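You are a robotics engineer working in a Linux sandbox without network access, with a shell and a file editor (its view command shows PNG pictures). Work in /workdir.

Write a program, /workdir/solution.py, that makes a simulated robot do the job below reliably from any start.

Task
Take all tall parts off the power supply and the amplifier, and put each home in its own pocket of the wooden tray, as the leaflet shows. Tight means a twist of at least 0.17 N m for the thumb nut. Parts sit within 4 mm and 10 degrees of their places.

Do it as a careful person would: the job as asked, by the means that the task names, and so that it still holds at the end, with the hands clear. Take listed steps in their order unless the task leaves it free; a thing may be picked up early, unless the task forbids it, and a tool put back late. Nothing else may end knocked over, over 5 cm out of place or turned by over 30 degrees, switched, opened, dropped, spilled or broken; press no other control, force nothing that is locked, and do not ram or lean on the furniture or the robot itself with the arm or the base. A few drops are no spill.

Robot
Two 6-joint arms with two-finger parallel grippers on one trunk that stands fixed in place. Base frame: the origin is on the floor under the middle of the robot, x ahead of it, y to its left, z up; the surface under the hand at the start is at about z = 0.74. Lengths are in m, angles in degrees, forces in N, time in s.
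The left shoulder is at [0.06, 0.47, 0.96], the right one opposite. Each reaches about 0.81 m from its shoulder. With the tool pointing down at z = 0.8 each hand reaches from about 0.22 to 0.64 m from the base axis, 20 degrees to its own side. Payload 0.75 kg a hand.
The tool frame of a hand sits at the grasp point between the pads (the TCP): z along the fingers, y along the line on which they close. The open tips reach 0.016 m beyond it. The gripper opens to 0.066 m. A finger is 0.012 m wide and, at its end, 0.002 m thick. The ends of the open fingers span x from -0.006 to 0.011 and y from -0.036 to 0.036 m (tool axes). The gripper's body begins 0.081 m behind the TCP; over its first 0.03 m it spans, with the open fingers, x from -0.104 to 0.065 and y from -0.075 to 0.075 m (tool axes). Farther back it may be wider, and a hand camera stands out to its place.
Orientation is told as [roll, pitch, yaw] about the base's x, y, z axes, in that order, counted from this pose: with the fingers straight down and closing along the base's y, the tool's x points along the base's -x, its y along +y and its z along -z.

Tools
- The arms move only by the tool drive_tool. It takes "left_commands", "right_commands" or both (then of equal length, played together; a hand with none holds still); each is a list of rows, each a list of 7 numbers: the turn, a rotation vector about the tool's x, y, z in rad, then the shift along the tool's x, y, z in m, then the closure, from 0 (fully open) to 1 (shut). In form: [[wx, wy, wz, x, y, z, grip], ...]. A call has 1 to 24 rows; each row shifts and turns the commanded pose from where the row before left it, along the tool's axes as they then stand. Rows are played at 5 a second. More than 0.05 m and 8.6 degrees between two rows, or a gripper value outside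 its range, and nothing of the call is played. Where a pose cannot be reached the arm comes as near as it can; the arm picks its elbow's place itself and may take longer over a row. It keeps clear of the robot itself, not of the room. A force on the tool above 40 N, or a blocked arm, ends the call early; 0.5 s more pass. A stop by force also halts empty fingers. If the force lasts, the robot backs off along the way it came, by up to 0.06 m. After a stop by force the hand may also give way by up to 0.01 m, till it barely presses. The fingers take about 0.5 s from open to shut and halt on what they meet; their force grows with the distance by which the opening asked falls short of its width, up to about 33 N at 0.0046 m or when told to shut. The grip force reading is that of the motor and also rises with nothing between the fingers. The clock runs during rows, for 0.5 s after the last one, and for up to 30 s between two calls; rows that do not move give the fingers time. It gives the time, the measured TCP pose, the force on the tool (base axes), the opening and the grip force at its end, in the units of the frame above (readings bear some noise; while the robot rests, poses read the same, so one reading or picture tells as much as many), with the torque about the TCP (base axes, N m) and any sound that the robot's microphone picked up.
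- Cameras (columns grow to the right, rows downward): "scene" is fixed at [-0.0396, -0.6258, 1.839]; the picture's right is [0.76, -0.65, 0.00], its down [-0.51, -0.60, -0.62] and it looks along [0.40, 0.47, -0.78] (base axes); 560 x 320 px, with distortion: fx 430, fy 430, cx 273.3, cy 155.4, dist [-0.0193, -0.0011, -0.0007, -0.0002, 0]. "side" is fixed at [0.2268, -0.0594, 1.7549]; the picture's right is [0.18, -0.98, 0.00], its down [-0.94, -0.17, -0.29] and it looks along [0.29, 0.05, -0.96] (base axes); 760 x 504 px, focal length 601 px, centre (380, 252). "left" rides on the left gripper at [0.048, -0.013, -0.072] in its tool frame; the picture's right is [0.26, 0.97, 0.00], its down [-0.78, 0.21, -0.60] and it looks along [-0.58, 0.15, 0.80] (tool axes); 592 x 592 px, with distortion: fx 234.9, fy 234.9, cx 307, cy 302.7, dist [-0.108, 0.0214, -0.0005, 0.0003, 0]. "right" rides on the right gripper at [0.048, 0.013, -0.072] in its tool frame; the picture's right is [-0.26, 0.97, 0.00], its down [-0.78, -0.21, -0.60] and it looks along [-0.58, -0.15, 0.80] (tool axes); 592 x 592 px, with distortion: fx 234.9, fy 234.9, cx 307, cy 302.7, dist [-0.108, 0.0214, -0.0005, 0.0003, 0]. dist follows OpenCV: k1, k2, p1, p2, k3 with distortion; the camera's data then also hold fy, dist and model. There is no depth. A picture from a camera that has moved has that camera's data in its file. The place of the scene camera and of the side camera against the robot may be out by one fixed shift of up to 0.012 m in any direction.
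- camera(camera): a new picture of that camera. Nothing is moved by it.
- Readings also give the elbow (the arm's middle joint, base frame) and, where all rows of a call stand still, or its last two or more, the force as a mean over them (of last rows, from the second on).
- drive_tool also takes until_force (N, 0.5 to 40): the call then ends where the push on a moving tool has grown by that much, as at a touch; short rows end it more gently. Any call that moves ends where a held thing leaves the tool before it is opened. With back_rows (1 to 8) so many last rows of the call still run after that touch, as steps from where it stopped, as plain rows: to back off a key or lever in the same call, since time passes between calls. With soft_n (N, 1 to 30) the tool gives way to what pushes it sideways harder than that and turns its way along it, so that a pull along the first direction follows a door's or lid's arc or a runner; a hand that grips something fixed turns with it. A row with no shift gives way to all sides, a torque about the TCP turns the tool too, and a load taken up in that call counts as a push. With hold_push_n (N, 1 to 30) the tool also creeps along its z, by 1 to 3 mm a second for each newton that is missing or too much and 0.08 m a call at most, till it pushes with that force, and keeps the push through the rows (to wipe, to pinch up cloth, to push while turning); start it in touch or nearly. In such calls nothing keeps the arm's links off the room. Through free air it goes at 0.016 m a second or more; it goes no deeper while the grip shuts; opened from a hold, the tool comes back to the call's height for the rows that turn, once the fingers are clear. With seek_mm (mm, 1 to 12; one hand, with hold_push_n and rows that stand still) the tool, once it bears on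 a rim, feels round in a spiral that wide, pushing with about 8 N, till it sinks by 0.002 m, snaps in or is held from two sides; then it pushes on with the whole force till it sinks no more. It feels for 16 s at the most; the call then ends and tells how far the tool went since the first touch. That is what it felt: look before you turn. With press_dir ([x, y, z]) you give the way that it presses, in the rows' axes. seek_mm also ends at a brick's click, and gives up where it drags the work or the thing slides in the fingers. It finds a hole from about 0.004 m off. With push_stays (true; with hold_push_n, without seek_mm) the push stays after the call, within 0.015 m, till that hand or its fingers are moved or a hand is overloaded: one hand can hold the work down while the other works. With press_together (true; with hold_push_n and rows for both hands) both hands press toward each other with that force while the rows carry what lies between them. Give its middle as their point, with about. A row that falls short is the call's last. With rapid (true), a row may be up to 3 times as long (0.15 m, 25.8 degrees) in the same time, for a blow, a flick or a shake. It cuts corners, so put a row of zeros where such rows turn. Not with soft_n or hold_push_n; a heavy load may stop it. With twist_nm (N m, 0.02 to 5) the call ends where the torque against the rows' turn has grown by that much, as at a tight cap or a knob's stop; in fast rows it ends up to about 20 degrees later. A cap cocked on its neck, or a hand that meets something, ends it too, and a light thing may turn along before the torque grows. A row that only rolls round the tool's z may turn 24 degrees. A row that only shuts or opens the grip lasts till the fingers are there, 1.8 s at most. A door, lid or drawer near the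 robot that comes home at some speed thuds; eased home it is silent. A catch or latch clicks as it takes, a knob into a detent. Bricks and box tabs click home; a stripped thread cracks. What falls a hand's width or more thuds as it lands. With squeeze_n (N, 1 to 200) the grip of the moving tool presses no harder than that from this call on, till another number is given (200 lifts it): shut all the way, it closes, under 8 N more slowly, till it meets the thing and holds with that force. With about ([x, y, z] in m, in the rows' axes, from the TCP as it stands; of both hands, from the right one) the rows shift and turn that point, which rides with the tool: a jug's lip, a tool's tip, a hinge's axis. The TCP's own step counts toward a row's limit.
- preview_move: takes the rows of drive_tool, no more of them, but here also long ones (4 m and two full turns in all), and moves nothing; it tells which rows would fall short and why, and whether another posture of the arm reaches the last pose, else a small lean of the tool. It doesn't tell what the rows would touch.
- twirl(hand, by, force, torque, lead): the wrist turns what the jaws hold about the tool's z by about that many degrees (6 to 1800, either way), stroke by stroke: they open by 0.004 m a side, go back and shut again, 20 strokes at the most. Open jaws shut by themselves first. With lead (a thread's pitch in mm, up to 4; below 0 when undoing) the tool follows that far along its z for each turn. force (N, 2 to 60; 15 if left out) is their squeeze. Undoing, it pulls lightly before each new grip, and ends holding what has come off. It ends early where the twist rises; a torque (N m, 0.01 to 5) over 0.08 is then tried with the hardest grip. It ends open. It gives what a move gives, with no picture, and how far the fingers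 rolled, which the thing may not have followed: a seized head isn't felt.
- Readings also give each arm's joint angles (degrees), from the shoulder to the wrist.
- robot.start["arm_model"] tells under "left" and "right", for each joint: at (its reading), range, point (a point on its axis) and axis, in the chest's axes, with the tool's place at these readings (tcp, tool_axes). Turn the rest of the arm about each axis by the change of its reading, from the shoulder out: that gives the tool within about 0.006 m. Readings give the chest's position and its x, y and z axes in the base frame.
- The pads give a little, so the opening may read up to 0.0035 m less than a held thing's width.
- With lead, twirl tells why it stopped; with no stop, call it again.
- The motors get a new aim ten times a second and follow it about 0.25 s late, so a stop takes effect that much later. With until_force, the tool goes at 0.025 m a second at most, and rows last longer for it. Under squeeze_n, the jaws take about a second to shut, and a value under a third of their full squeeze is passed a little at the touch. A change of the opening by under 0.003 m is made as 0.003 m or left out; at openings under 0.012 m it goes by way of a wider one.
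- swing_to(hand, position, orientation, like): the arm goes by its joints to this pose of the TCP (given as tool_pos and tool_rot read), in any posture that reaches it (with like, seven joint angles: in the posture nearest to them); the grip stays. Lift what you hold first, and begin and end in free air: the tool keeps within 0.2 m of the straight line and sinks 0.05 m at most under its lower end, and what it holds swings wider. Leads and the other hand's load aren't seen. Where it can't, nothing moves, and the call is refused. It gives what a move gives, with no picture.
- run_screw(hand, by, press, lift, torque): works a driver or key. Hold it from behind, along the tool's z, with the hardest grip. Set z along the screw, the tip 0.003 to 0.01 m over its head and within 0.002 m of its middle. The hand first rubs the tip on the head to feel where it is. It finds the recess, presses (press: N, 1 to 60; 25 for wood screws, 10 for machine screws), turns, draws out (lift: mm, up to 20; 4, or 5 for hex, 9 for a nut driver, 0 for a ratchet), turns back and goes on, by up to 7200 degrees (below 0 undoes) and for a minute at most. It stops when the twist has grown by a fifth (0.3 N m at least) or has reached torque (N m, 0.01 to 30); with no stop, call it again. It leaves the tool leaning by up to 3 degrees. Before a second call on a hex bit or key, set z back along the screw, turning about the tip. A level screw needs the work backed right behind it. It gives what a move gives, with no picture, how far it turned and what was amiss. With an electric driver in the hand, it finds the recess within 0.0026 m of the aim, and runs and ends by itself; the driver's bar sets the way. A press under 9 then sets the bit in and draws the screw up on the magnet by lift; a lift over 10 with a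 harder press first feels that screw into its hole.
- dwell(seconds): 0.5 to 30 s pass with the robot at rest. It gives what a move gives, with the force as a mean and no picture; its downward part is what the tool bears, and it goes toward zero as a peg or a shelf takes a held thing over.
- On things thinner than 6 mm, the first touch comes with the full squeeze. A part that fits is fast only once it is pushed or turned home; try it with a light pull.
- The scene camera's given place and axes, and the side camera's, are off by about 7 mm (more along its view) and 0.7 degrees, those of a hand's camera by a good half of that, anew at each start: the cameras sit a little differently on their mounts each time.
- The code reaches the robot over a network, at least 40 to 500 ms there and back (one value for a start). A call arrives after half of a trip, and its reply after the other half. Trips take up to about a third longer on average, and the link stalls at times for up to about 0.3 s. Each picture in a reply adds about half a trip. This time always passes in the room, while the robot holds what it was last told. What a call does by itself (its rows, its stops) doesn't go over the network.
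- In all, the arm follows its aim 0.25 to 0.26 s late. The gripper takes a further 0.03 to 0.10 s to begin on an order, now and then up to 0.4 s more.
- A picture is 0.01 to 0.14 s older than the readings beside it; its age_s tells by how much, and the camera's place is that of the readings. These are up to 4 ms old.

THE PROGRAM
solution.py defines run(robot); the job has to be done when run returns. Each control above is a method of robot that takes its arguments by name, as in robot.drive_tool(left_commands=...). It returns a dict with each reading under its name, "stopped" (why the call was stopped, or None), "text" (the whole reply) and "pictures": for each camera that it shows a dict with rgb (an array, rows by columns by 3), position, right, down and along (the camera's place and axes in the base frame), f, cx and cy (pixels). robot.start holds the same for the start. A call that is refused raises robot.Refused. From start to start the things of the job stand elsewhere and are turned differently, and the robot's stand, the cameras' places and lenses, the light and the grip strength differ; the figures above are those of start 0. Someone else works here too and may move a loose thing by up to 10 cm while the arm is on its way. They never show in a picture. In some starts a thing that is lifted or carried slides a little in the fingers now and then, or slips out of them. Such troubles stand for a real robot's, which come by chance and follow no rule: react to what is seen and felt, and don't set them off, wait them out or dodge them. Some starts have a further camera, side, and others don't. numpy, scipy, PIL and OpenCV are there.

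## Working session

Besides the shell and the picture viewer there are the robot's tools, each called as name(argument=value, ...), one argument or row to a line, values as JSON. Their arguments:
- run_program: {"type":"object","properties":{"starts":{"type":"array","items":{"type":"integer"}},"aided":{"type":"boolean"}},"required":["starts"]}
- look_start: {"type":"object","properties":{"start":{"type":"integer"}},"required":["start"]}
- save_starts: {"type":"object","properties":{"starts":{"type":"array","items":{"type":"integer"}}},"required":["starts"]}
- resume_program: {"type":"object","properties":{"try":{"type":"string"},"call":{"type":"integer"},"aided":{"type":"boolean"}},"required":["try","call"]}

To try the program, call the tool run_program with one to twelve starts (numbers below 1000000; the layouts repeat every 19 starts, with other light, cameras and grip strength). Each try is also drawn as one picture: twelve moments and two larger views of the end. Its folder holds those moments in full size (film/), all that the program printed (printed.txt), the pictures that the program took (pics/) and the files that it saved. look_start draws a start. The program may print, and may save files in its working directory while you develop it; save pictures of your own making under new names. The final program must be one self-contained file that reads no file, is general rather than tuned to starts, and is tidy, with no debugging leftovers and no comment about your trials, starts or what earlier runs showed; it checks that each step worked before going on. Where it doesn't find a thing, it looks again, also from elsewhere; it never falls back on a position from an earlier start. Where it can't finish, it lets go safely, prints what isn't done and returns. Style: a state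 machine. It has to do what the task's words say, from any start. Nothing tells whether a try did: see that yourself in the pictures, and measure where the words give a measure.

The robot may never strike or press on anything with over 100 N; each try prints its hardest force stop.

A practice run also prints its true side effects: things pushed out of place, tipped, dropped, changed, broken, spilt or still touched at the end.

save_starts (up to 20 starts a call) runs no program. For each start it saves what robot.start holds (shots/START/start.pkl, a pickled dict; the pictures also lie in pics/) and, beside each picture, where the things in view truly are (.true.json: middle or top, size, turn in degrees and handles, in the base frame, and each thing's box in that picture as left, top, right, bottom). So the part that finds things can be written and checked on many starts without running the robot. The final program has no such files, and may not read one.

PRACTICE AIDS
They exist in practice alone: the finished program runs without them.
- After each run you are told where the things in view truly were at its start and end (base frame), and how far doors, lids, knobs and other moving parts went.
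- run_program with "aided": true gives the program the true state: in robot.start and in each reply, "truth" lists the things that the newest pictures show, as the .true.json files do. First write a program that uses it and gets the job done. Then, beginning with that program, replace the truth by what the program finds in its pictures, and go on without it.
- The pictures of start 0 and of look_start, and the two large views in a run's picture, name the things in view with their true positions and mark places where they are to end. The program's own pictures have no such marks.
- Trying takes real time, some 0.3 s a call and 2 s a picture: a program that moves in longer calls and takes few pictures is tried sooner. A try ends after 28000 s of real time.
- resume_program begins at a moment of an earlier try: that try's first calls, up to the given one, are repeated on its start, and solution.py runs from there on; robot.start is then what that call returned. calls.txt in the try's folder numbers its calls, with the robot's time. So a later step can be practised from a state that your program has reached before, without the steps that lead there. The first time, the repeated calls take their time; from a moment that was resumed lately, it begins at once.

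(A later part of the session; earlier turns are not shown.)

```bash
cd /workdir; cat src/d_arm.py src/f_plan.py
```

```text
# ---------------------------------------------------------------- driving an arm

FIRM_GRIP = 30


class Trouble(Exception):
    """A step didn't work."""


def usual_lag(q, way):
    """How far each joint rests from its command after moving this way, for its friction."""
    load = gravity_torques(q)[1]
    forth = (-0.15, 0.3 + 0.12 * (load - 8.3), -0.05, -0.2, -0.2, -0.2)
    back = (0.17, 2.3 + 0.27 * (load - 7), 0.8, 0.15, 0.2, 0.2)
    return np.where(way > 0, forth, back) * DEG


def subdivided(a, b, shift, turn):
    """Joint angles from a to b, in steps that move the tool no farther than this."""
    marks = [forward(a + (b - a) * share) for share in np.linspace(0, 1, 7)]
    n = max(1, math.ceil(6 * max(max(np.divide(gap_between(A, B), (shift, turn))) for A, B in zip(marks, marks[1:]))))
    return [a + (b - a) * (k + 1) / n for k in range(n)]


@dataclass
class Hold:
    """What a hand holds: the kind of part, the tool's pose on it and the fingers' opening."""
    kind: Kind
    grasp: np.ndarray
    gap: float


class Arm:
    """Drives one arm to true poses, making up for its joints' offsets and friction."""
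    AT_REST = np.array([0.02, 0.02, 0.04, 0.12, 0.12, 0.2]) * DEG
    LEARNING = np.array([0.3, 0.6, 0.4, 0.1, 0.1, 0.1])

    def __init__(self, robot, hand, calibration):
        self.robot, self.hand, self.calibration = robot, hand, calibration
        self.shoulder = pose(None, calibration.shoulders[hand])
        self.closure, self.command, self.known, self.hold = 0.0, None, False, None
        self.way, self.bias = np.ones(6), {1: np.zeros(6), -1: np.zeros(6)}
        self.take(robot.start)
        camera = View(robot.start["pictures"][hand]).pose
        self.given_mount = inv(self.shoulder @ forward(self.q)) @ camera

    def take(self, reply):
        turn = Rotation.from_euler("xyz", reply[self.hand + "_tool_rot"], degrees=True).as_matrix()
        self.q = backward(inv(self.shoulder) @ pose(turn @ FINGERS_DOWN, reply[self.hand + "_tool_pos"]))
        self.gap = reply[self.hand + "_finger_gap"]

    @property
    def tool(self):
        return self.calibration.tool(self.hand, self.q)

    @property
    def holding(self):
        return self.hold is not None and self.gap > 3 * MM

    def points(self, gap=None):
        """Points on the hand and on what it holds."""
        fingers = both_fingers(self.gap if gap is None else gap)
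        load = [apply(inv(self.hold.grasp), self.hold.kind.cloud)] if self.hold else []
        return np.concatenate([fingers, BODY_POINTS] + load)

    def joints(self, T):
        return self.calibration.joints(self.hand, T)

    def picture(self):
        view = View(self.robot.camera(camera=self.hand)["pictures"][self.hand])
        self.q = view.q = backward(inv(self.shoulder) @ view.pose @ inv(self.given_mount))
        view.hand, view.gap = self.hand, self.gap
        self.place_view(view)
        return view

    def place_view(self, view):
        view.tool = self.calibration.tool(self.hand, view.q)
        view.pose = view.tool @ self.calibration.mount(self.hand)
        view.fingers = [(body, view.tool @ pose(None, (0, s * view.gap / 2, 0)), 1.5 * MM)
                        for s in (1, -1) for body in FINGER_BODIES[s]]

    def lag(self, q):
        return usual_lag(q, self.way) + np.where(self.way > 0, self.bias[1], self.bias[-1])

    def neutral(self):
        """The command under which the arm is least apt to creep from where it stands."""
        return self.q - sum(usual_lag(self.q, np.full(6, way)) + self.bias[way] for way in (1, -1)) / 2

    def regain_command(self):
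        """Gives the arm a known command again, about where it stands; for free air only."""
        command = self.neutral()
        T, s = self.shoulder @ forward(command), -SIDE[self.hand]
        like = np.array([s * command[0], command[1], 0, command[2], s * command[3], command[4], s * command[5]])
        angles = Rotation.from_matrix(T[:3, :3] @ FINGERS_DOWN).as_euler("xyz", degrees=True)
        self.command, self.known = command, True
        self.take(self.robot.swing_to(hand=self.hand, position=T[:3, 3].tolist(), orientation=angles.tolist(),
                                      like=(like / DEG).tolist()))

    def play(self, commands, **options):
        """Plays one row for each set of commanded joint angles."""
        rows, before = [], self.command
        for command in commands:
            for q in subdivided(before, command, 0.048, 8.3 * DEG):
                twist = twist_of(inv(forward(before)) @ forward(q))
                rows.append([*twist[3:].tolist(), *twist[:3].tolist(), self.closure])
                before = q
        for part in np.array_split(rows, math.ceil(len(rows) / 24)):
            reply = self.robot.drive_tool(**{self.hand + "_commands": part.tolist()}, **options)
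            self.take(reply)
            if reply["stopped"]:
                self.command, self.known = self.q, False
                raise Trouble(reply["stopped"])
        self.command = before
        if self.hold and not self.holding:
            raise Trouble(f"the {self.hold.kind.name} left the {self.hand} hand")

    def follow(self, path, free=True):
        """Follows joint angles, commanding each joint as far ahead as its friction holds it back.
        In free air the lag that is left is learnt."""
        commands, command, reached, moved = [], self.command, self.q, np.zeros(6, bool)
        for q in path:
            moving = np.abs(q - reached) > self.AT_REST
            self.way = np.where(moving, np.sign(q - reached), self.way)
            if not commands:
                commands.append(np.where(moving, reached - self.lag(reached), command))
            command = np.where(moving, q - self.lag(q), command)
            reached, moved = np.where(moving, q, reached), moved | moving
            commands.append(command)
        self.play(commands + [command] * 2)
        if free:
            surprise = np.clip(self.q - self.command - self.lag(self.q), -0.6 * DEG, 0.6 * DEG)
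            for way in (1, -1):
                self.bias[way] += surprise * self.LEARNING * (moved & (self.way == way))

    def line(self, start, goal, step):
        n = max(1, math.ceil(max(np.divide(gap_between(start, goal), (step, 6 * DEG)))))
        return [self.joints(between(start, goal, (k + 1) / n)) for k in range(n)]

    def move(self, goal, step=0.012, free=True):
        self.follow(self.line(self.tool, goal, step), free)

    def miss(self, goal, point):
        """Where a point that rides with the tool is, less where it should be."""
        return apply(self.tool, point) - apply(goal, point)

    def settle(self, goal, point, across, height, tries):
        """Aims again till the point is this near to where it should be."""
        for _ in range(tries):
            miss = self.miss(goal, point)
            if np.linalg.norm(miss[:2]) < across and abs(miss[2]) < height:
                return
            self.move(goal)

    def open(self, gap):
        self.closure, self.hold = float(np.clip(1 - gap / FULL_GAP, 0, 1)), None
        self.play([self.neutral()])

    def shut(self):
        self.closure = 1.0
        self.play([self.neutral()] * 2, squeeze_n=FIRM_GRIP)


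# ---------------------------------------------------------------- planning

BITE = 3 * MM
PINCH = FINGER_TIP - UP * BITE
PLAY = 4 * MM
RELAY_COST = 2.5


@dataclass
class Stance:
    """A pose near the part's own that the closing fingers may take it for, given against its own;
    how much wider they open for that, and what it costs."""
    offset: np.ndarray
    wider: float
    cost: float


@dataclass
class Leg:
    """One carry: the tool's pose on the part, and the part's place at the end."""
    cost: float
    hand: str
    stance: Stance
    grasp: np.ndarray
    width: float
    goal: Place
    pocket: tuple


@dataclass
class Grasps:
    """poses[i, j] is the tool in the part's frame; those of one i differ by the part's symmetry."""
    poses: np.ndarray
    widths: np.ndarray
    costs: np.ndarray


@functools.cache
def grasps_of(kind):
    poses, widths, costs = [], [], []
    for rank, (heading, width, height) in enumerate(kind.grips):
        for flip, lean in itertools.product((0, 180) if kind.symmetry == 1 else (0,), range(-170, 181, 10)):
            R = tool_rotation((heading + flip) * DEG, lean * DEG)
            poses.append(kind.turns @ pose(R, UP * height * MM - R @ PINCH))
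            widths.append(width * MM)
            costs.append(0.5 * rank)
    return Grasps(np.array(poses), np.array(widths), np.array(costs))


def fall_into_pocket(grasp):
    """How far above a pocket's floor a part hangs when the fingertips meet the tray."""
    return max(0.0, POCKET_DEPTH - apply(grasp, both_fingers(0.02))[:, 2].min())


def posture_costs(shoulder, poses):
    """How awkward each tool pose is for an arm; infinite where it can't be taken and left upward."""
    R = poses[:, :3, :3]
    wrist = poses[:, :3, 3] - R[:, :, 2] * HAND_LENGTH - shoulder
    reach = np.maximum(np.linalg.norm(wrist, axis=1), np.linalg.norm(wrist + UP * 0.05, axis=1))
    lean = np.arccos(np.clip(-R[:, 2, 2], -1, 1))
    costs = np.full(len(poses), np.inf)
    possible = np.flatnonzero((reach < 0.597) & (reach > 0.25) & (lean < 56 * DEG))
    q = backward(pose(None, -shoulder) @ poses[possible]).T
    within = (np.abs(q[3]) < 100 * DEG) & (q[4] > 22 * DEG) & (q[4] < 118 * DEG) & (np.abs(q[5]) < 160 * DEG)
    cost = ((lean[possible] / (32 * DEG)) ** 2 + (np.maximum(reach[possible] - 0.572, 0) / 0.018) ** 2
            + 0.5 * (q[5] / math.pi) ** 2 + 0.6 * (q[3] / (90 * DEG)) ** 2 + 3 * np.maximum(q[4] - 105 * DEG, 0))
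    costs[possible] = np.where(within, cost, np.inf)
    return costs


def crowding_costs(relief, poses, width):
    """How near the hand comes to other things in each pose; infinite where it would touch."""
    fingers, costs = both_fingers(min(FULL_GAP, width + 2 * PLAY)), np.zeros(len(poses))
    for points, margin, height, cost in ((BODY_POINTS, 4, 3, np.inf), (fingers, 2, -0.3, np.inf),
                                         (fingers, 4, -0.3, 0.8), (fingers, 8, -0.3, 0.2),
                                         (BODY_POINTS, 8, 7, 0.8), (BODY_POINTS, 16, 12, 0.3)):
        clear = np.flatnonzero(np.isfinite(costs))
        costs[clear] += np.where(relief.room(poses[clear], points, margin) < height * MM, cost, 0)
    return costs


class Planner:
    """Finds a part's next carry: home if one grasp serves at both ends, else to a put-down
    from where the other hand or another grasp takes it on."""

    def __init__(self, bench, part):
        self.bench, self.part, self.kind = bench, part, part.kind
        self.relief = Relief(bench, but=part)
        self.start = bench.pose_of(part)
        self.grasps = grasps_of(self.kind)
        self.pockets = bench.free_pockets(part)
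        self.homes = np.array([bench.home(pocket) for pocket in self.pockets])

    def costs(self, places, grasps, longest_fall=None, wider=0):
        """Costs as [hand, place, sort of grasp, symmetric turn]; with longest_fall, the places are pockets."""
        if len(places) > 100:
            return np.concatenate([self.costs(places[k:k + 100], grasps) for k in range(0, len(places), 100)], 1)
        poses, own = places[:, None, None] @ grasps.poses, grasps.costs / 2
        if longest_fall:
            falls = np.array([fall_into_pocket(turned[0]) for turned in grasps.poses])
            poses[..., 2, 3] += falls[:, None]
            own = own + np.where(falls < longest_fall, (falls / (3 * MM)) ** 2, np.inf)
        costs = np.array([posture_costs(self.bench.calibration.shoulders[hand], poses.reshape(-1, 4, 4))
                          for hand in HANDS]).reshape(2, *poses.shape[:3])
        for width in np.unique(grasps.widths):
            which = np.isfinite(costs).any(0) & (grasps.widths == width)[:, None]
            costs[:, which] += crowding_costs(self.relief, poses[which], width + wider)
        return costs + own[:, None]

    def stances(self):
        """A loose part may be gripped higher up, and as if it lay level or a little turned."""
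        if self.part.state == "mounted":
            return [Stance(np.eye(4), 0, 0)]
        level = self.kind.levelled(self.start)
        poses = [self.start] + [self.kind.turned(level, rot_z(skew * DEG)) for skew in (0, 10, -10, 20, -20)]
        stances = []
        for T, rise in itertools.product(poses, (0, 2, 4)):
            angle = gap_between(T, self.start)[1]
            stances.append(Stance(inv(self.start) @ raised(T, rise * MM), 0.025 * angle,
                                  (angle / (9 * DEG)) ** 2 + (rise / 2) ** 2))
        return stances

    def put_downs(self, thorough):
        """Resting poses on free, level places, and how risky each is.  Unless the search is thorough,
        they are upright and where both hands reach."""
        attitudes = self.kind.attitudes((30 if thorough else 15) * DEG, self.kind.sides()[:None if thorough else 1])
        attitudes = attitudes[attitudes[:, 2, 2] > -0.5]
        shoulders, table = np.array(list(self.bench.calibration.shoulders.values())), inv(self.bench.table())
        places, risks = [], []
        for spot, room in self.relief.level_spots(45 if thorough else 30):
            reaches = np.linalg.norm((shoulders - spot)[:, :2], axis=1)
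            if reaches.max() < 0.7 or (thorough and reaches.min() < 0.66 and room > 0.035):
                there = pose(None, spot) @ attitudes
                points = self.kind.cloud @ there[:, :3, :3].transpose(0, 2, 1) + there[:, None, :3, 3]
                level = ((self.relief.under(points, 4) < spot[2] + 1e-4)
                         & (self.relief.under(points) > spot[2] - 1e-4)).all(1)
                edge = apply(table, points)[..., 0].min(1)
                rolls = (there[:, 2, 2] < 0.5) & (not self.kind.symmetry)
                risk = (np.maximum(1 - edge / 0.015, 0) + (0.5 + 4 * rolls) * np.exp(-edge / 0.04)
                        + (0.2 + rolls) * (spot[2] > TABLE_Z + MM) + 1.0 * (there[:, 2, 2] < 0.5)
                        + 0.4 * (self.relief.under(points, 8) > spot[2] + MM).any(1))
                places += list(there[level & (edge > 3 * MM)])
                risks += list(risk[level & (edge > 3 * MM)])
        return np.array(places).reshape(-1, 4, 4), np.array(risks)

    def relays(self, thorough):
        """The put-downs, and the cost of getting home from each."""
        places, risks = self.put_downs(thorough)
        each = self.costs(places, self.grasps).min(3)
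        holding = direct = self.costs(self.homes, self.grasps, 3.8 * MM).min((1, 3))
        for _ in range(4):
            onward = (each + holding[:, None]).min((0, 2)) + risks + RELAY_COST
            holding = np.minimum(direct, (each + onward[:, None]).min(1, initial=np.inf))
        return places[np.isfinite(onward)], onward[np.isfinite(onward)]

    def cheapest(self, grasps, stances, pick, places, there, onward, pockets=None):
        """pick holds the costs of taking the part, as [hand, stance, sort of grasp, symmetric turn]."""
        total = pick.min((1, 3))[:, None] + there.min(3) + onward[:, None]
        h, k, i = np.unravel_index(total.argmin(), total.shape)
        s, j = np.unravel_index(pick[h, :, i].argmin(), pick[h, :, i].shape)
        goal = places[k] @ grasps.poses[i, there[h, k, i].argmin()] @ inv(grasps.poses[i, j])
        return Leg(total[h, k, i], HANDS[h], stances[s], grasps.poses[i, j], grasps.widths[i],
                   self.bench.place(self.kind, goal), pockets and pockets[k])

    def plan(self, arm=None, width=None, home=True):
        """The best leg; with an arm, the best one for the way in which that holds the part."""
        if arm:
            grasps = Grasps(self.kind.turns[None] @ arm.hold.grasp, np.array([width]), np.zeros(1))
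            stances, pick = [Stance(np.eye(4), 0, 0)], np.full((2, 1, *grasps.poses.shape[:2]), np.inf)
            pick[HANDS.index(arm.hand), 0, 0, 0] = 0
        else:
            grasps, stances = self.grasps, self.stances()
            pick = np.concatenate([self.costs((self.start @ stance.offset)[None], grasps, wider=stance.wider)
                                   + stance.cost for stance in stances], 1)
            if self.kind.name == "nut" and self.part.state == "mounted":
                pick[:, :, (grasps.poses[:, 0, 2, 2] > -0.999) | (grasps.costs > 0)] = np.inf
        at_home = self.costs(self.homes, grasps, (6.5 if arm else 3.8) * MM)
        leg = self.cheapest(grasps, stances, pick, self.homes, at_home, np.array([0 if home else np.inf]), self.pockets)
        for thorough, enough in ((False, RELAY_COST + 1), (True, 8 * RELAY_COST)):
            if leg.cost > pick.min() + enough:
                places, onward = self.relays(thorough)
                if len(places):
                    relay = self.cheapest(grasps, stances, pick, places, self.costs(places, grasps), onward)
                    leg = min(leg, relay, key=lambda option: option.cost)
        return leg
```

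```bash
cd /workdir; cat src/e_bench.py src/g_work.py
```

```text
# ---------------------------------------------------------------- the bench and what lies on it

@dataclass
class Place:
    """A pose against a landmark."""
    base: str
    local: np.ndarray


@dataclass
class Overview:
    """The bench as both parked hands saw it, and the poses of the parts that stood on it then."""
    views: list
    poses: dict


@dataclass(eq=False)
class Part:
    """Its state is 'mounted', 'loose', 'held', 'lost' or 'home'.  before is an overview from before it
    last moved, and finds are the poses at which it has been found since."""
    kind: Kind
    place: Place
    state: str
    pocket: tuple = None
    tries: int = 0
    before: Overview = None
    finds: tuple = ()

    def lose(self):
        self.state, self.pocket = "lost", None


# The table, in millimetres: how far its front edge lies before the boards' middles, its depth and its width.
TABLE_FRONT, TABLE_DEPTH, TABLE_WIDTH = 165, 650, 1200


class Bench:
    def __init__(self, calibration):
        self.calibration = calibration
        self.parts = [Part(KINDS[name], Place(board, pose(None, np.array(at) * MM)), "mounted")
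                      for board, seats in SEATS.items() for name, *at in seats]
        self.parts.append(Part(KINDS["cover"], Place("supply", np.eye(4)), "lost"))
        self.leaflet = None

    def pose_at(self, place):
        return self.calibration.landmark(place.base) @ place.local

    def pose_of(self, part):
        return self.pose_at(part.place)

    def place(self, kind, T):
        """A pose, tied to the tray if it lies on that, else to the nearer board."""
        middle = apply(T, kind.middle)
        on_tray = np.abs(apply(inv(self.calibration.landmark("tray")), middle)[:2]) < np.array(TRAY_SIZE[:2]) * MM / 2
        base = "tray" if on_tray.all() else BOARD_OF["left" if middle[1] > 0 else "right"]
        return Place(base, inv(self.calibration.landmark(base)) @ T)

    def put(self, part, T, state, pocket=None):
        part.place, part.state, part.pocket = self.place(part.kind, T), state, pocket

    def poses(self):
        return {part: self.pose_of(part) for part in self.parts if part.state in ("mounted", "loose", "home")}

    def bodies(self, but=None):
        """Everything that stands on the bench, as (body, pose, margin)."""
        return ([(body, T, MM) for part, T in self.poses().items() if part is not but for body in part.kind.shape.bodies]
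                + [(body, self.calibration.landmark("supply"), -0.5 * MM) for body in STUDS])

    def is_free(self, part):
        return part.state != "mounted" or not any(
            other.kind.name == HELD_BY.get(part.kind.name) and other.state == "mounted" for other in self.parts)

    def free_pockets(self, part):
        return [pocket for pocket in POCKETS[part.kind.name]
                if all(other is part or other.pocket != pocket for other in self.parts)]

    def home(self, pocket):
        return self.calibration.landmark("tray") @ pose(None, (pocket[0] * MM, pocket[1] * MM, -POCKET_DEPTH))

    def pocket_at(self, part, T):
        """The free pocket that the part sits in at this pose, if any."""
        for pocket in self.free_pockets(part):
            home = self.home(pocket)
            distance, angle = part.kind.apart(T, home)
            if distance < 3.6 * MM and angle < 9.5 * DEG and tilt_of(T) < 6 * DEG and T[2, 3] < home[2, 3] + 2.8 * MM:
                return pocket
        return None

    def seats(self, kind):
        return [self.calibration.landmark(board) @ pose(None, np.array(at) * MM)
                for board, seats in SEATS.items() for name, *at in seats if name == kind.name]

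    def on_stud(self, part, T):
        return part.kind.name == "nut" and any(part.kind.apart(T, raised(seat, rise * MM))[0] < 3.5 * MM
                                               for seat in self.seats(part.kind) for rise in (0, 3, 6))

    def table(self):
        """The middle of the table's front edge; the boards are screwed down at a set distance from it."""
        left, right = (self.calibration.landmark(BOARD_OF[hand])[:3, 3] for hand in HANDS)
        middle = flat_pose(*(left + right)[:2] / 2, TABLE_Z, math.atan2(right[0] - left[0], left[1] - right[1]))
        return middle @ pose(None, (-TABLE_FRONT * MM, 0, 0))


class Relief:
    """The bench as a map of heights with a cell for each square millimetre."""
    CORNER, CELLS = np.array([0.15, -0.75]), (850, 1500)

    def __init__(self, bench, but=None, bare=False):
        self.heights = np.full(self.CELLS, TABLE_Z - 0.05, np.float32)
        self.widened = {0: self.heights}
        landmark = bench.calibration.landmark
        self.lay(bench.table(), (TABLE_DEPTH / 2, 0, TABLE_DEPTH, TABLE_WIDTH), 0)
        for board in SEATS:
            self.lay(landmark(board), (0, 0, 24, 248), -1)
            self.lay(landmark(board), (0, 0, *BOARD_SIZE), 1)
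        self.lay(landmark("tray"), (0, 0, *TRAY_SIZE[:2]), 0)
        for pocket in ALL_POCKETS:
            self.lay(landmark("tray"), pocket, -POCKET_DEPTH / MM)
        things = [] if bare else [apply(T, body.corners) for body, T, _ in bench.bodies(but)]
        if bench.leaflet is not None and not bare:
            _, _, (depth, half, height), _ = LEAFLET_CORNERS
            things += [apply(bench.leaflet, box_corners((x, depth + 20), (-half - 6, half + 6),
                                                        [min(1.05, (x + 22) / depth) * height]))
                       for x in np.arange(-8, depth, 8)]
        for corners in sorted(things, key=lambda corners: corners[:, 2].max()):
            self.paint(corners)

    def lay(self, T, patch, height):
        x, y, width, depth = patch
        self.paint(apply(T, box_corners((x - width / 2, x + width / 2), (y - depth / 2, y + depth / 2), [height])))

    def paint(self, corners):
        outline = cv2.convexHull(((corners[:, :2] - self.CORNER) / MM)[:, ::-1].round().astype(np.int32))
        cv2.fillConvexPoly(self.heights, outline, float(corners[:, 2].max()))

    def cells(self, points):
        cell = np.clip((points[..., :2] - self.CORNER) / MM + 0.5, 0, np.array(self.CELLS) - 1).astype(np.int32)
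        return cell[..., 0], cell[..., 1]

    def under(self, points, margin=0):
        """The greatest height within margin (in millimetres) of each point; for a margin below zero, the least."""
        if margin not in self.widened:
            disc = cv2.getStructuringElement(cv2.MORPH_ELLIPSE, (2 * abs(margin) + 1,) * 2)
            self.widened[margin] = (cv2.dilate if margin > 0 else cv2.erode)(self.heights, disc)
        return self.widened[margin][self.cells(points)]

    def room(self, poses, points, margin):
        """For each pose, how high the lowest of the points stands above the map."""
        world = points @ poses[:, :3, :3].transpose(0, 2, 1) + poses[:, None, :3, 3]
        return (world[..., 2] - self.under(world, margin)).min(1)

    def resting_poses(self, kind, attitudes, tiles, step, leaning):
        """Groups of poses in which a part comes to rest over the tiles' points: level, or else leaning on something."""
        angles = np.arange(1, 5) * min(step, 12 * DEG)
        tilts = [np.eye(3)] + [rot_of(axis * angle) for angle in angles for axis in radials(8) @ rot_z(math.pi / 8)]
        cloud = np.r_[kind.corners, kind.cloud[::math.ceil(len(kind.cloud) / 50)]] - kind.middle
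        for attitude, points in itertools.product(attitudes, tiles):
            turns = rot_z(yaw_of(attitude)) @ np.array(tilts) @ rot_z(-yaw_of(attitude)) @ attitude[:3, :3]
            spread = (cloud @ turns.transpose(0, 2, 1))[:, None].astype(np.float32)
            middles = (self.under(points[:, None].astype(np.float32) + spread, -2) - spread[..., 2]).max(2)
            lowest = np.where(middles[0] - middles.min(0) < (0.5 if leaning else 3) * MM, 0, middles.argmin(0))
            for k in np.unique(lowest[lowest > 0] if leaning else lowest[lowest == 0]):
                chosen = (lowest == k) & (middles[k] > TABLE_Z)
                poses = np.tile(pose(turns[k], -turns[k] @ kind.middle), (chosen.sum(), 1, 1))
                poses[:, :3, 3] += np.c_[points[chosen, :2], middles[k, chosen]]
                if len(poses):
                    yield poses

    def level_spots(self, patch=30):
        """The roomiest point of each patch of bare table or tray top, and the room round it."""
        level = (np.abs(self.heights - TABLE_Z) < 1e-4) | (np.abs(self.heights - TRAY_Z) < 1e-4)
        level &= cv2.morphologyEx(self.heights, cv2.MORPH_GRADIENT, np.ones((3, 3))) < 1e-4
        room = cv2.distanceTransform(level.astype(np.uint8), cv2.DIST_L2, 5) * MM
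        spots = []
        for i, j in itertools.product(*(range(0, n, patch) for n in self.CELLS)):
            part = room[i:i + patch, j:j + patch]
            cell = tuple(np.add(np.unravel_index(part.argmax(), part.shape), (i, j)))
            if room[cell] > 8 * MM:
                spots.append((np.r_[self.CORNER + np.array(cell) * MM, self.heights[cell]], room[cell]))
        return spots


# ---------------------------------------------------------------- moving about and looking

def mirrored(hand, x, y, z, heading, lean):
    """A tool pose that is given for the left hand, or its mirror image for the right."""
    s = SIDE[hand]
    return pose(tool_rotation(s * heading * DEG, lean * DEG), (x, s * y, z))


def within_reach(arm, T, reach=0.597):
    """The pose drawn in toward the shoulder, if the arm can't stretch to it."""
    wrist = T[:3, 3] - T[:3, 2] * HAND_LENGTH - arm.shoulder[:3, 3]
    share = math.sqrt(reach ** 2 - wrist[2] ** 2) / math.hypot(wrist[0], wrist[1])
    return shifted(T, np.array([wrist[0], wrist[1], 0]) * min(0, share - 1))


PARKED = (0.29, 0.32, 1.14, -15, 28)
LOOKOUTS = {
    "tray": [(0.41, 0.06, 0.95, -5, 25), (0.45, 0.1, 0.97, -35, 20), (0.36, 0.0, 0.99, -15, 20)],
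    "board": [(0.44, 0.34, 0.95, 0, 22), (0.48, 0.3, 0.97, 20, 15), (0.4, 0.42, 0.99, -20, 20)],
}
# Poses for calibrating, as offsets from a landmark's middle.
TRAY_VIEWS = [(-0.02, 0.15, 0.11, -75, 5), (0.0, 0.02, 0.1, -40, 38), (-0.07, 0.13, 0.1, 15, 12),
              (-0.09, 0.04, 0.11, -110, 10)]
BOARD_VIEWS = [(0.05, 0.0, 0.13, 0, 5), (0.01, -0.05, 0.13, -80, 10), (0.0, 0.05, 0.13, 70, 10)]
SURE = 0.38
# How well a part has to show, against its usual clarity.
BEYOND_DOUBT, PLAINLY, LIKELY, FAIRLY = 0.92, 0.8, 0.7, 0.55


class Trail:
    """Where on the bench a part may have got to: how much has changed round each point of a grid."""
    PITCH, MARKED = 1.5 * MM, 0.3

    def __init__(self, part, points, changes):
        self.kind, self.points, self.finds = part.kind, points, part.finds
        self.strength = cv2.GaussianBlur(changes, (0, 0), min(0.5 * part.kind.radius, 0.014) / self.PITCH)
        self.former = part.before.poses.get(part) if part.before else None

    def distances(self, point):
        return np.linalg.norm((self.points - point)[..., :2], axis=-1)

    def clues(self):
        """The likeliest points first.  Its former place is among them: if it is back there, nothing has changed."""
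        left, found = self.strength.copy(), []
        while len(found) < 4 and left.max() > 0.05:
            found.append((left.max(), self.points[np.unravel_index(left.argmax(), left.shape)]))
            left[self.distances(found[-1][1]) < 0.02 + 1.3 * self.kind.radius] = 0
        if self.former is not None:
            found.append((self.MARKED, apply(self.former, self.kind.middle)))
        return [point for _, point in sorted(found, key=lambda entry: -entry[0])]

    def favour(self, T):
        """How far the changes speak for a pose; having been found there in vain speaks against it."""
        strength = self.strength[self.distances(apply(T, self.kind.middle)) < 8 * MM].max(initial=0)
        if self.former is not None and self.kind.apart(T, self.former)[0] < self.kind.radius + 5 * MM:
            strength = max(strength, self.MARKED)
        in_vain = sum(self.kind.apart(T, other)[0] < 8 * MM for other in self.finds)
        return np.clip(strength - self.MARKED, -0.25, 0.25) - 0.1 * in_vain


class Workplace:
    """The robot at its bench."""

    def __init__(self, robot):
        chest = np.array(robot.start["chest position"])
        self.calibration = Calibration({hand: (chest + robot.start["arm_model"][hand]["point"][1]).round(3)
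                                        for hand in HANDS})
        self.arms = {hand: Arm(robot, hand, self.calibration) for hand in HANDS}
        self.bench = Bench(self.calibration)
        self.found, self.overview, self.table_hue = set(), None, {}

    # ------------------------------------------------------------ moving

    def go(self, arm, goal):
        """Goes up, across and down, no higher than it takes to clear everything."""
        if not arm.known:
            arm.regain_command()
        start, points = arm.tool, arm.points()
        relief = Relief(self.bench) if self.found == set(LANDMARKS) else None
        low = min(start[2, 3], goal[2, 3])
        for rise in np.arange(0, 0.2, 0.008):
            up, down = (within_reach(arm, raised(T, max(0, low + rise - T[2, 3]))) for T in (start, goal))
            across = subdivided(arm.joints(up), arm.joints(down), 0.012, 3 * DEG)
            poses = np.array([up] + [self.calibration.tool(arm.hand, q) for q in across])
            if relief is None or relief.room(poses, points, 14).min() > 12 * MM:
                break
        path = arm.line(start, up, 0.015) + [arm.joints(up)] if gap_between(start, up)[0] > MM else []
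        path += subdivided(arm.joints(up), arm.joints(down), 0.035, 7.5 * DEG)
        path += [arm.joints(down)] + arm.line(down, goal, 0.015) if gap_between(down, goal)[0] > MM else []
        arm.follow(path)

    def park(self, arm):
        if np.greater(gap_between(arm.tool, mirrored(arm.hand, *PARKED)), (0.02, 4 * DEG)).any():
            self.go(arm, mirrored(arm.hand, *PARKED))

    def travel(self, arm, goal):
        """Goes there once the other arm is out of the way."""
        self.park(self.arms[OTHER[arm.hand]])
        self.go(arm, goal)

    def above(self, arm, T, least, gap=None):
        """The pose raised by least or more, till the hand is clear of everything."""
        room = Relief(self.bench).room(T[None], arm.points(gap), 14)[0]
        return within_reach(arm, raised(T, max(least, 14 * MM - room)))

    # ------------------------------------------------------------ landmarks

    def learn_fingers(self, arm, view):
        seen, spread = self.calibration.expect(arm.hand, view.q, "fingers")
        view.fingers = []
        fit = best_fit([(view, [])], finger_shape(view.gap), view.pose @ seen, spread)
        if fit.support > 0.55:
            self.calibration.learn(arm.hand, view.q, "fingers", inv(view.pose) @ fit.pose, fit.information)
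        arm.place_view(view)

    def learn_landmark(self, arm, view, name):
        """True if the landmark is where it is expected, False if it isn't, None if it is out of sight."""
        bodies = self.bench.bodies() if self.found == set(LANDMARKS) else []
        if arm.hold:
            bodies += [(body, view.tool @ inv(arm.hold.grasp), 2 * MM) for body in arm.hold.kind.shape.bodies]
        seen, spread = self.calibration.expect(arm.hand, view.q, name)
        if len(view.visible(LANDMARKS[name], view.pose @ seen, bodies)) < 50:
            return None
        fit = best_fit([(view, bodies)], LANDMARKS[name], view.pose @ seen, spread)
        if fit.support < SURE or fit.count < 40:
            return False
        self.calibration.learn(arm.hand, view.q, name, inv(view.pose) @ fit.pose, fit.information)
        arm.place_view(view)
        return True

    def look(self, arm):
        """Takes a picture and learns from the landmarks in it."""
        view = arm.picture()
        view.landmarks = {name: self.learn_landmark(arm, view, name)
                          for name in ("tray", BOARD_OF[arm.hand]) if name in self.found}
        return view

    def discover(self, view, name):
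        """Searches a whole picture for a landmark."""
        if name == "tray":
            middle, size, yaws = (0.5, 0.0), (0.5, 0.5), np.r_[-132:-47:4, 48:133:4]
        else:
            middle, size, yaws = (0.5, 0.345 * SIDE[view.hand]), (0.45, 0.4), np.r_[-110:-69:4]
        _, guess = match_plan(view, name, middle, size, yaws * DEG)
        fit = best_fit([(view, [])], LANDMARKS[name], guess, spread_of([4, 4, 7], [2.2, 2.2, 1.2]), tries=8)
        return fit if fit.support > SURE and fit.count > 80 else None

    def find_landmark(self, arm, name):
        """Looks for a landmark from one lookout after another."""
        for lookout in LOOKOUTS["tray" if name == "tray" else "board"]:
            self.travel(arm, mirrored(arm.hand, *lookout))
            view = arm.picture()
            if not any(entry[0] == arm.hand for entry in self.calibration.history):
                self.learn_fingers(arm, view)
            fit = self.discover(view, name)
            if fit:
                if name not in self.found or self.found == set(LANDMARKS):
                    self.calibration.set_landmark(name, fit.pose, 0.05, 6 * DEG)
                    self.found.add(name)
                self.calibration.learn(arm.hand, view.q, name, inv(view.pose) @ fit.pose, fit.information)
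                return view
        raise Trouble(f"the {name} wasn't found")

    def calibrate(self, arm, name, offsets):
        """Finds a landmark and looks at it from all sides; gives the views."""
        views = [self.find_landmark(arm, name)]
        for offset in offsets:
            self.calibration.reconsider()
            middle = self.calibration.landmark(name)[:3, 3]
            self.travel(arm, within_reach(arm, shifted(mirrored(arm.hand, *offset), middle)))
            views.append(self.look(arm))
        self.calibration.reconsider()
        return views

    def sights(self, views, but=None):
        """The views as the calibration now places them, each with what may stand in its way."""
        for view in views:
            self.arms[view.hand].place_view(view)
        bodies = self.bench.bodies(but) + [(TrayTop, self.calibration.landmark("tray"), 0.3 * MM)]
        return [(view, bodies) for view in views]

    def find_leaflet(self, views):
        """The leaflet's pose, or None; the first two views should show most of it."""
        guess, sights = flat_pose(0.69, 0.0, TABLE_Z, 0.0), self.sights(views)
        spread = spread_of([28, 65, 0], [0, 0, 8])[:, [0, 1, 5]]
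        rough = [best_fit([sight], LEAFLET, guess, spread, tries=8).pose for sight in sights[:2]]
        fit = max((refine(sights, LEAFLET, T, spread, reaches=(9, 6, 4, 3, 2)) for T in rough),
                  key=lambda fit: fit.support)
        return fit.pose if fit.support > 0.3 else None

    # ------------------------------------------------------------ parts

    def fit_part(self, part, views, guess, shift, turn, tries=4):
        """The part's best fit near a guess; shift and turn are spreads along and round the base's axes."""
        spread = spread_of(shift, turn, pose(guess[:3, :3].T, part.kind.middle))
        return best_fit(self.sights(views, part), part.kind.shape, guess, spread, tries)

    def fit_held(self, arm, view, shift, turn):
        """The held part's best fit; shift and turn are spreads along and round the tool's axes."""
        spread = spread_of(shift, turn, arm.hold.grasp @ pose(None, PINCH))
        return best_fit([(view, [])], arm.hold.kind.shape, view.tool @ inv(arm.hold.grasp), spread)

    def learn_grasp(self, arm, view):
        """Finds how the part sits in the fingers now; tells whether it was seen."""
        kind = arm.hold.kind
        fit = self.fit_held(arm, view, (1.5, 0.3, 2.5), (0.7, 4, 0.7))
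        if kind.clearness(fit) < PLAINLY:
            slid = self.fit_held(arm, view, (4, 1.5, 5), (5, 16, 7))
            fit = slid if kind.clearness(slid) > kind.clearness(fit) + 0.2 else fit
        if kind.clearness(fit) >= FAIRLY:
            arm.hold.grasp = inv(fit.pose) @ view.tool
        return kind.clearness(fit) >= FAIRLY

    def likeness(self, part, views, fit):
        """How well a fit's edges show, less what its colour speaks against it."""
        kind, seen = part.kind, [np.zeros((0, 2))]
        points = apply(fit.pose, kind.middle + 0.8 * (kind.cloud - kind.middle))
        for view, bodies in self.sights(views, part):
            colours = hues(view.sample(view.project(points[None])))
            seen.append(colours[view.shows(points, bodies)] - self.table_hue[view.hand])
        seen = np.concatenate(seen)
        off = np.linalg.norm(np.linspace(*kind.tints) - np.median(seen, 0), axis=1).min() if len(seen) else 0.0
        return kind.clearness(fit) - 1.5 * max(0.0, off - 0.13)

    def standing(self, part, views):
        """The part's pose if it is seen to stand about where it is thought to, else None."""
        expected, kind = self.bench.pose_of(part), part.kind
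        level = self.fit_part(part, views, expected, (1.3, 1.3, 0.4), (0.5, 0.5, 2.5))
        free = self.fit_part(part, views, expected, 2.5, 5)
        if self.likeness(part, views, level) < FAIRLY or kind.clearness(free) > kind.clearness(level) + 0.2:
            return None
        return right_way_round(self.sights(views, part), kind, level.pose)

    def viewpoints(self, point, count):
        """An arm, and poses from which its camera sees a point from sides as far apart as may be."""
        turns = [tool_rotation(heading * DEG, lean * DEG) for heading in range(-180, 180, 20) for lean in (0, 12, 24, 40)]
        poses = np.array([pose(R, point - R @ (0.01, 0, distance)) for R in turns for distance in (0.1, 0.13, 0.18)])
        room = Relief(self.bench).room(poses, np.r_[both_fingers(FULL_GAP), BODY_POINTS], 14)
        free = (room > 20 * MM) & (poses[:, 2, 3] > TABLE_Z + 0.095)
        far = 8 * np.linalg.norm(poses[:, :3, 3] - point, axis=1)
        costs = {hand: np.where(free, posture_costs(self.calibration.shoulders[hand], poses) + far, np.inf)
                 for hand in HANDS}
        hand = min(HANDS, key=lambda hand: np.minimum(np.sort(costs[hand])[:40], 20).sum())
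        bearings, cost, chosen = unit((poses @ camera_mount(hand))[:, :3, 3] - point), costs[hand], []
        while len(chosen) < count and np.isfinite(cost).any():
            chosen.append(poses[cost.argmin()])
            cost = cost + 5 * np.exp(-(np.linalg.norm(bearings - bearings[cost.argmin()], axis=1) / 0.45) ** 2)
        return self.arms[hand], chosen

    def look_round(self, point):
        """Views of a point from several sides.  If they miss the tray, that is found anew."""
        arm, poses = self.viewpoints(point, 3)
        views = []
        for T in poses:
            self.travel(arm, T)
            if arm.closure > 0:
                arm.open(FULL_GAP)
            views.append(self.look(arm))
        tray_seen = [view.landmarks["tray"] for view in views]
        if tray_seen.count(False) > tray_seen.count(True):
            self.find_landmark(arm, "tray")
        return views

    def rests(self, part, T, relief, bare):
        """Whether a part can lie at this pose: on something, and in nothing."""
        cloud = apply(T, part.kind.cloud)
        inside = [body.distance(apply(inv(place), cloud)).min() for body, place, _ in self.bench.bodies(part)]
        return (min(inside) > -4 * MM and bare.room(T[None], part.kind.cloud, -3)[0] > -3 * MM
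                and relief.room(T[None], part.kind.cloud, 3)[0] < 4 * MM)

    def hunt(self, part, views, middle, reach):
        """Fits of a part that lies within reach of the middle in whatever way."""
        kind, relief, bare = part.kind, Relief(self.bench, but=part), Relief(self.bench, bare=True)
        pitch = np.clip(np.ptp(kind.corners, axis=0).min() / 8, 2 * MM, 4 * MM)
        step = np.clip(2 * pitch / kind.radius, 6 * DEG, 20 * DEG)
        marks = np.arange(-reach, reach + pitch / 2, pitch)
        strips = np.array_split(marks, math.ceil(len(marks) * pitch / 0.05))
        tiles = [middle + np.array(list(itertools.product(xs, ys, [0]))) for xs in strips for ys in strips]
        guesses = [self.bench.pose_of(part), *self.bench.seats(kind), *map(self.bench.home, POCKETS[kind.name])]
        guesses = [T for T in guesses if np.linalg.norm((apply(T, kind.middle) - middle)[:2]) < 2 * reach]
        for side, leaning in itertools.product(kind.sides(by_outline=True), (False, True)):
            groups = relief.resting_poses(kind, kind.attitudes(step, [side]), tiles, step, leaning)
            guesses += sweep(self.sights(views, part), kind, groups, pitch, 3)
        fits = [self.fit_part(part, views, T, 2.5, 5) for T in guesses]
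        for _ in range(2):
            fits.append(self.fit_part(part, views, max(fits, key=lambda fit: fit.support * fit.count ** 0.3).pose,
                                      3.5, 7, tries=14))
        return [fit for fit in fits if self.rests(part, fit.pose, relief, bare)]

    def overlook(self):
        """Parks both hands and takes their pictures of the bench."""
        for arm in self.arms.values():
            self.park(arm)
            if arm.closure > 0:
                arm.open(FULL_GAP)
        self.overview = Overview([arm.picture() for arm in self.arms.values()], self.bench.poses())
        self.table_hue = {view.hand: np.median(hues(view.image[::4, ::4]), 0) for view in self.overview.views}

    def changes(self, part, points):
        """At a grid of points, what has changed since before the part last moved, known moves aside.
        If the part has never been seen: what stands out on the bare table."""
        now, before = self.overview, part.before or self.overview
        unmoved = [thing for thing, T in now.poses.items()
                   if part.before and thing in before.poses and gap_between(T, before.poses[thing])[0] < 4 * MM]
        bodies = [(body, T, 5 * MM) for thing, T in [*now.poses.items(), *before.poses.items()]
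                  if thing not in unmoved for body in thing.kind.shape.bodies]
        bodies += [] if part.before else [(body, self.calibration.landmark(name), 5 * MM) for name, body in SLABS]
        bodies += [] if self.bench.leaflet is None else [(LEAFLET_BODY, self.bench.leaflet, 0.01)]
        over_table = Relief(self.bench, bare=True).under(points, 10 if part.before else -15) > TABLE_Z - MM
        total = np.zeros(over_table.shape)
        for earlier, view in zip(before.views, now.views):
            (a, shown_then), (b, shown) = (ground_colours(v, bodies, points) for v, _ in self.sights([earlier, view]))
            shown = cv2.erode((shown & shown_then & over_table).astype(np.uint8), np.ones((5, 5))) > 0
            total += differences(a if part.before else surroundings(b, shown), b, shown)
        return total

    def trail(self, part):
        xs, ys = np.arange(-0.02, 0.54, Trail.PITCH), np.arange(-0.62, 0.62, Trail.PITCH)
        points = apply(self.bench.table(), np.stack(np.meshgrid(xs, ys, [0.016]), -1)[:, :, 0])
        return Trail(part, points, self.changes(part, points))

    def sighting(self, part, trail, middle, reach):
        """Looks for a part round one point; gives the merit of the best find there, and its pose."""
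        views = self.look_round(middle) if Relief(self.bench).under(middle, 30) > TABLE_Z - MM else []
        rated = [(self.likeness(part, views, fit) + trail.favour(fit.pose), fit)
                 for fit in (self.hunt(part, views, middle, reach) if views else [])]
        if not rated:
            return 0.0, None
        merit, fit = max(rated, key=lambda entry: (entry[0] - 0.4) * math.sqrt(entry[1].count))
        return merit, right_way_round(self.sights(views, part), part.kind, fit.pose)

    def find(self, part):
        """Looks for a part along its trail, then ever farther round its last place; gives its pose, or None."""
        trail, last = self.trail(part), apply(self.bench.pose_of(part), part.kind.middle)
        reach, best = 0.015 + 0.5 * part.kind.radius, (0.0, None)
        near = trail.clues()
        near += [last] * all(np.linalg.norm((last - point)[:2]) > 0.7 * reach for point in near)
        for middles, reach, enough in ((near, reach, BEYOND_DOUBT), (last + radials(6) * 0.075, 0.05, PLAINLY)):
            for middle in middles:
                best = max(best, self.sighting(part, trail, middle, reach), key=lambda entry: entry[0])
                if best[0] >= enough:
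                    break
            if best[0] >= LIKELY:
                return best[1]
        return None
```

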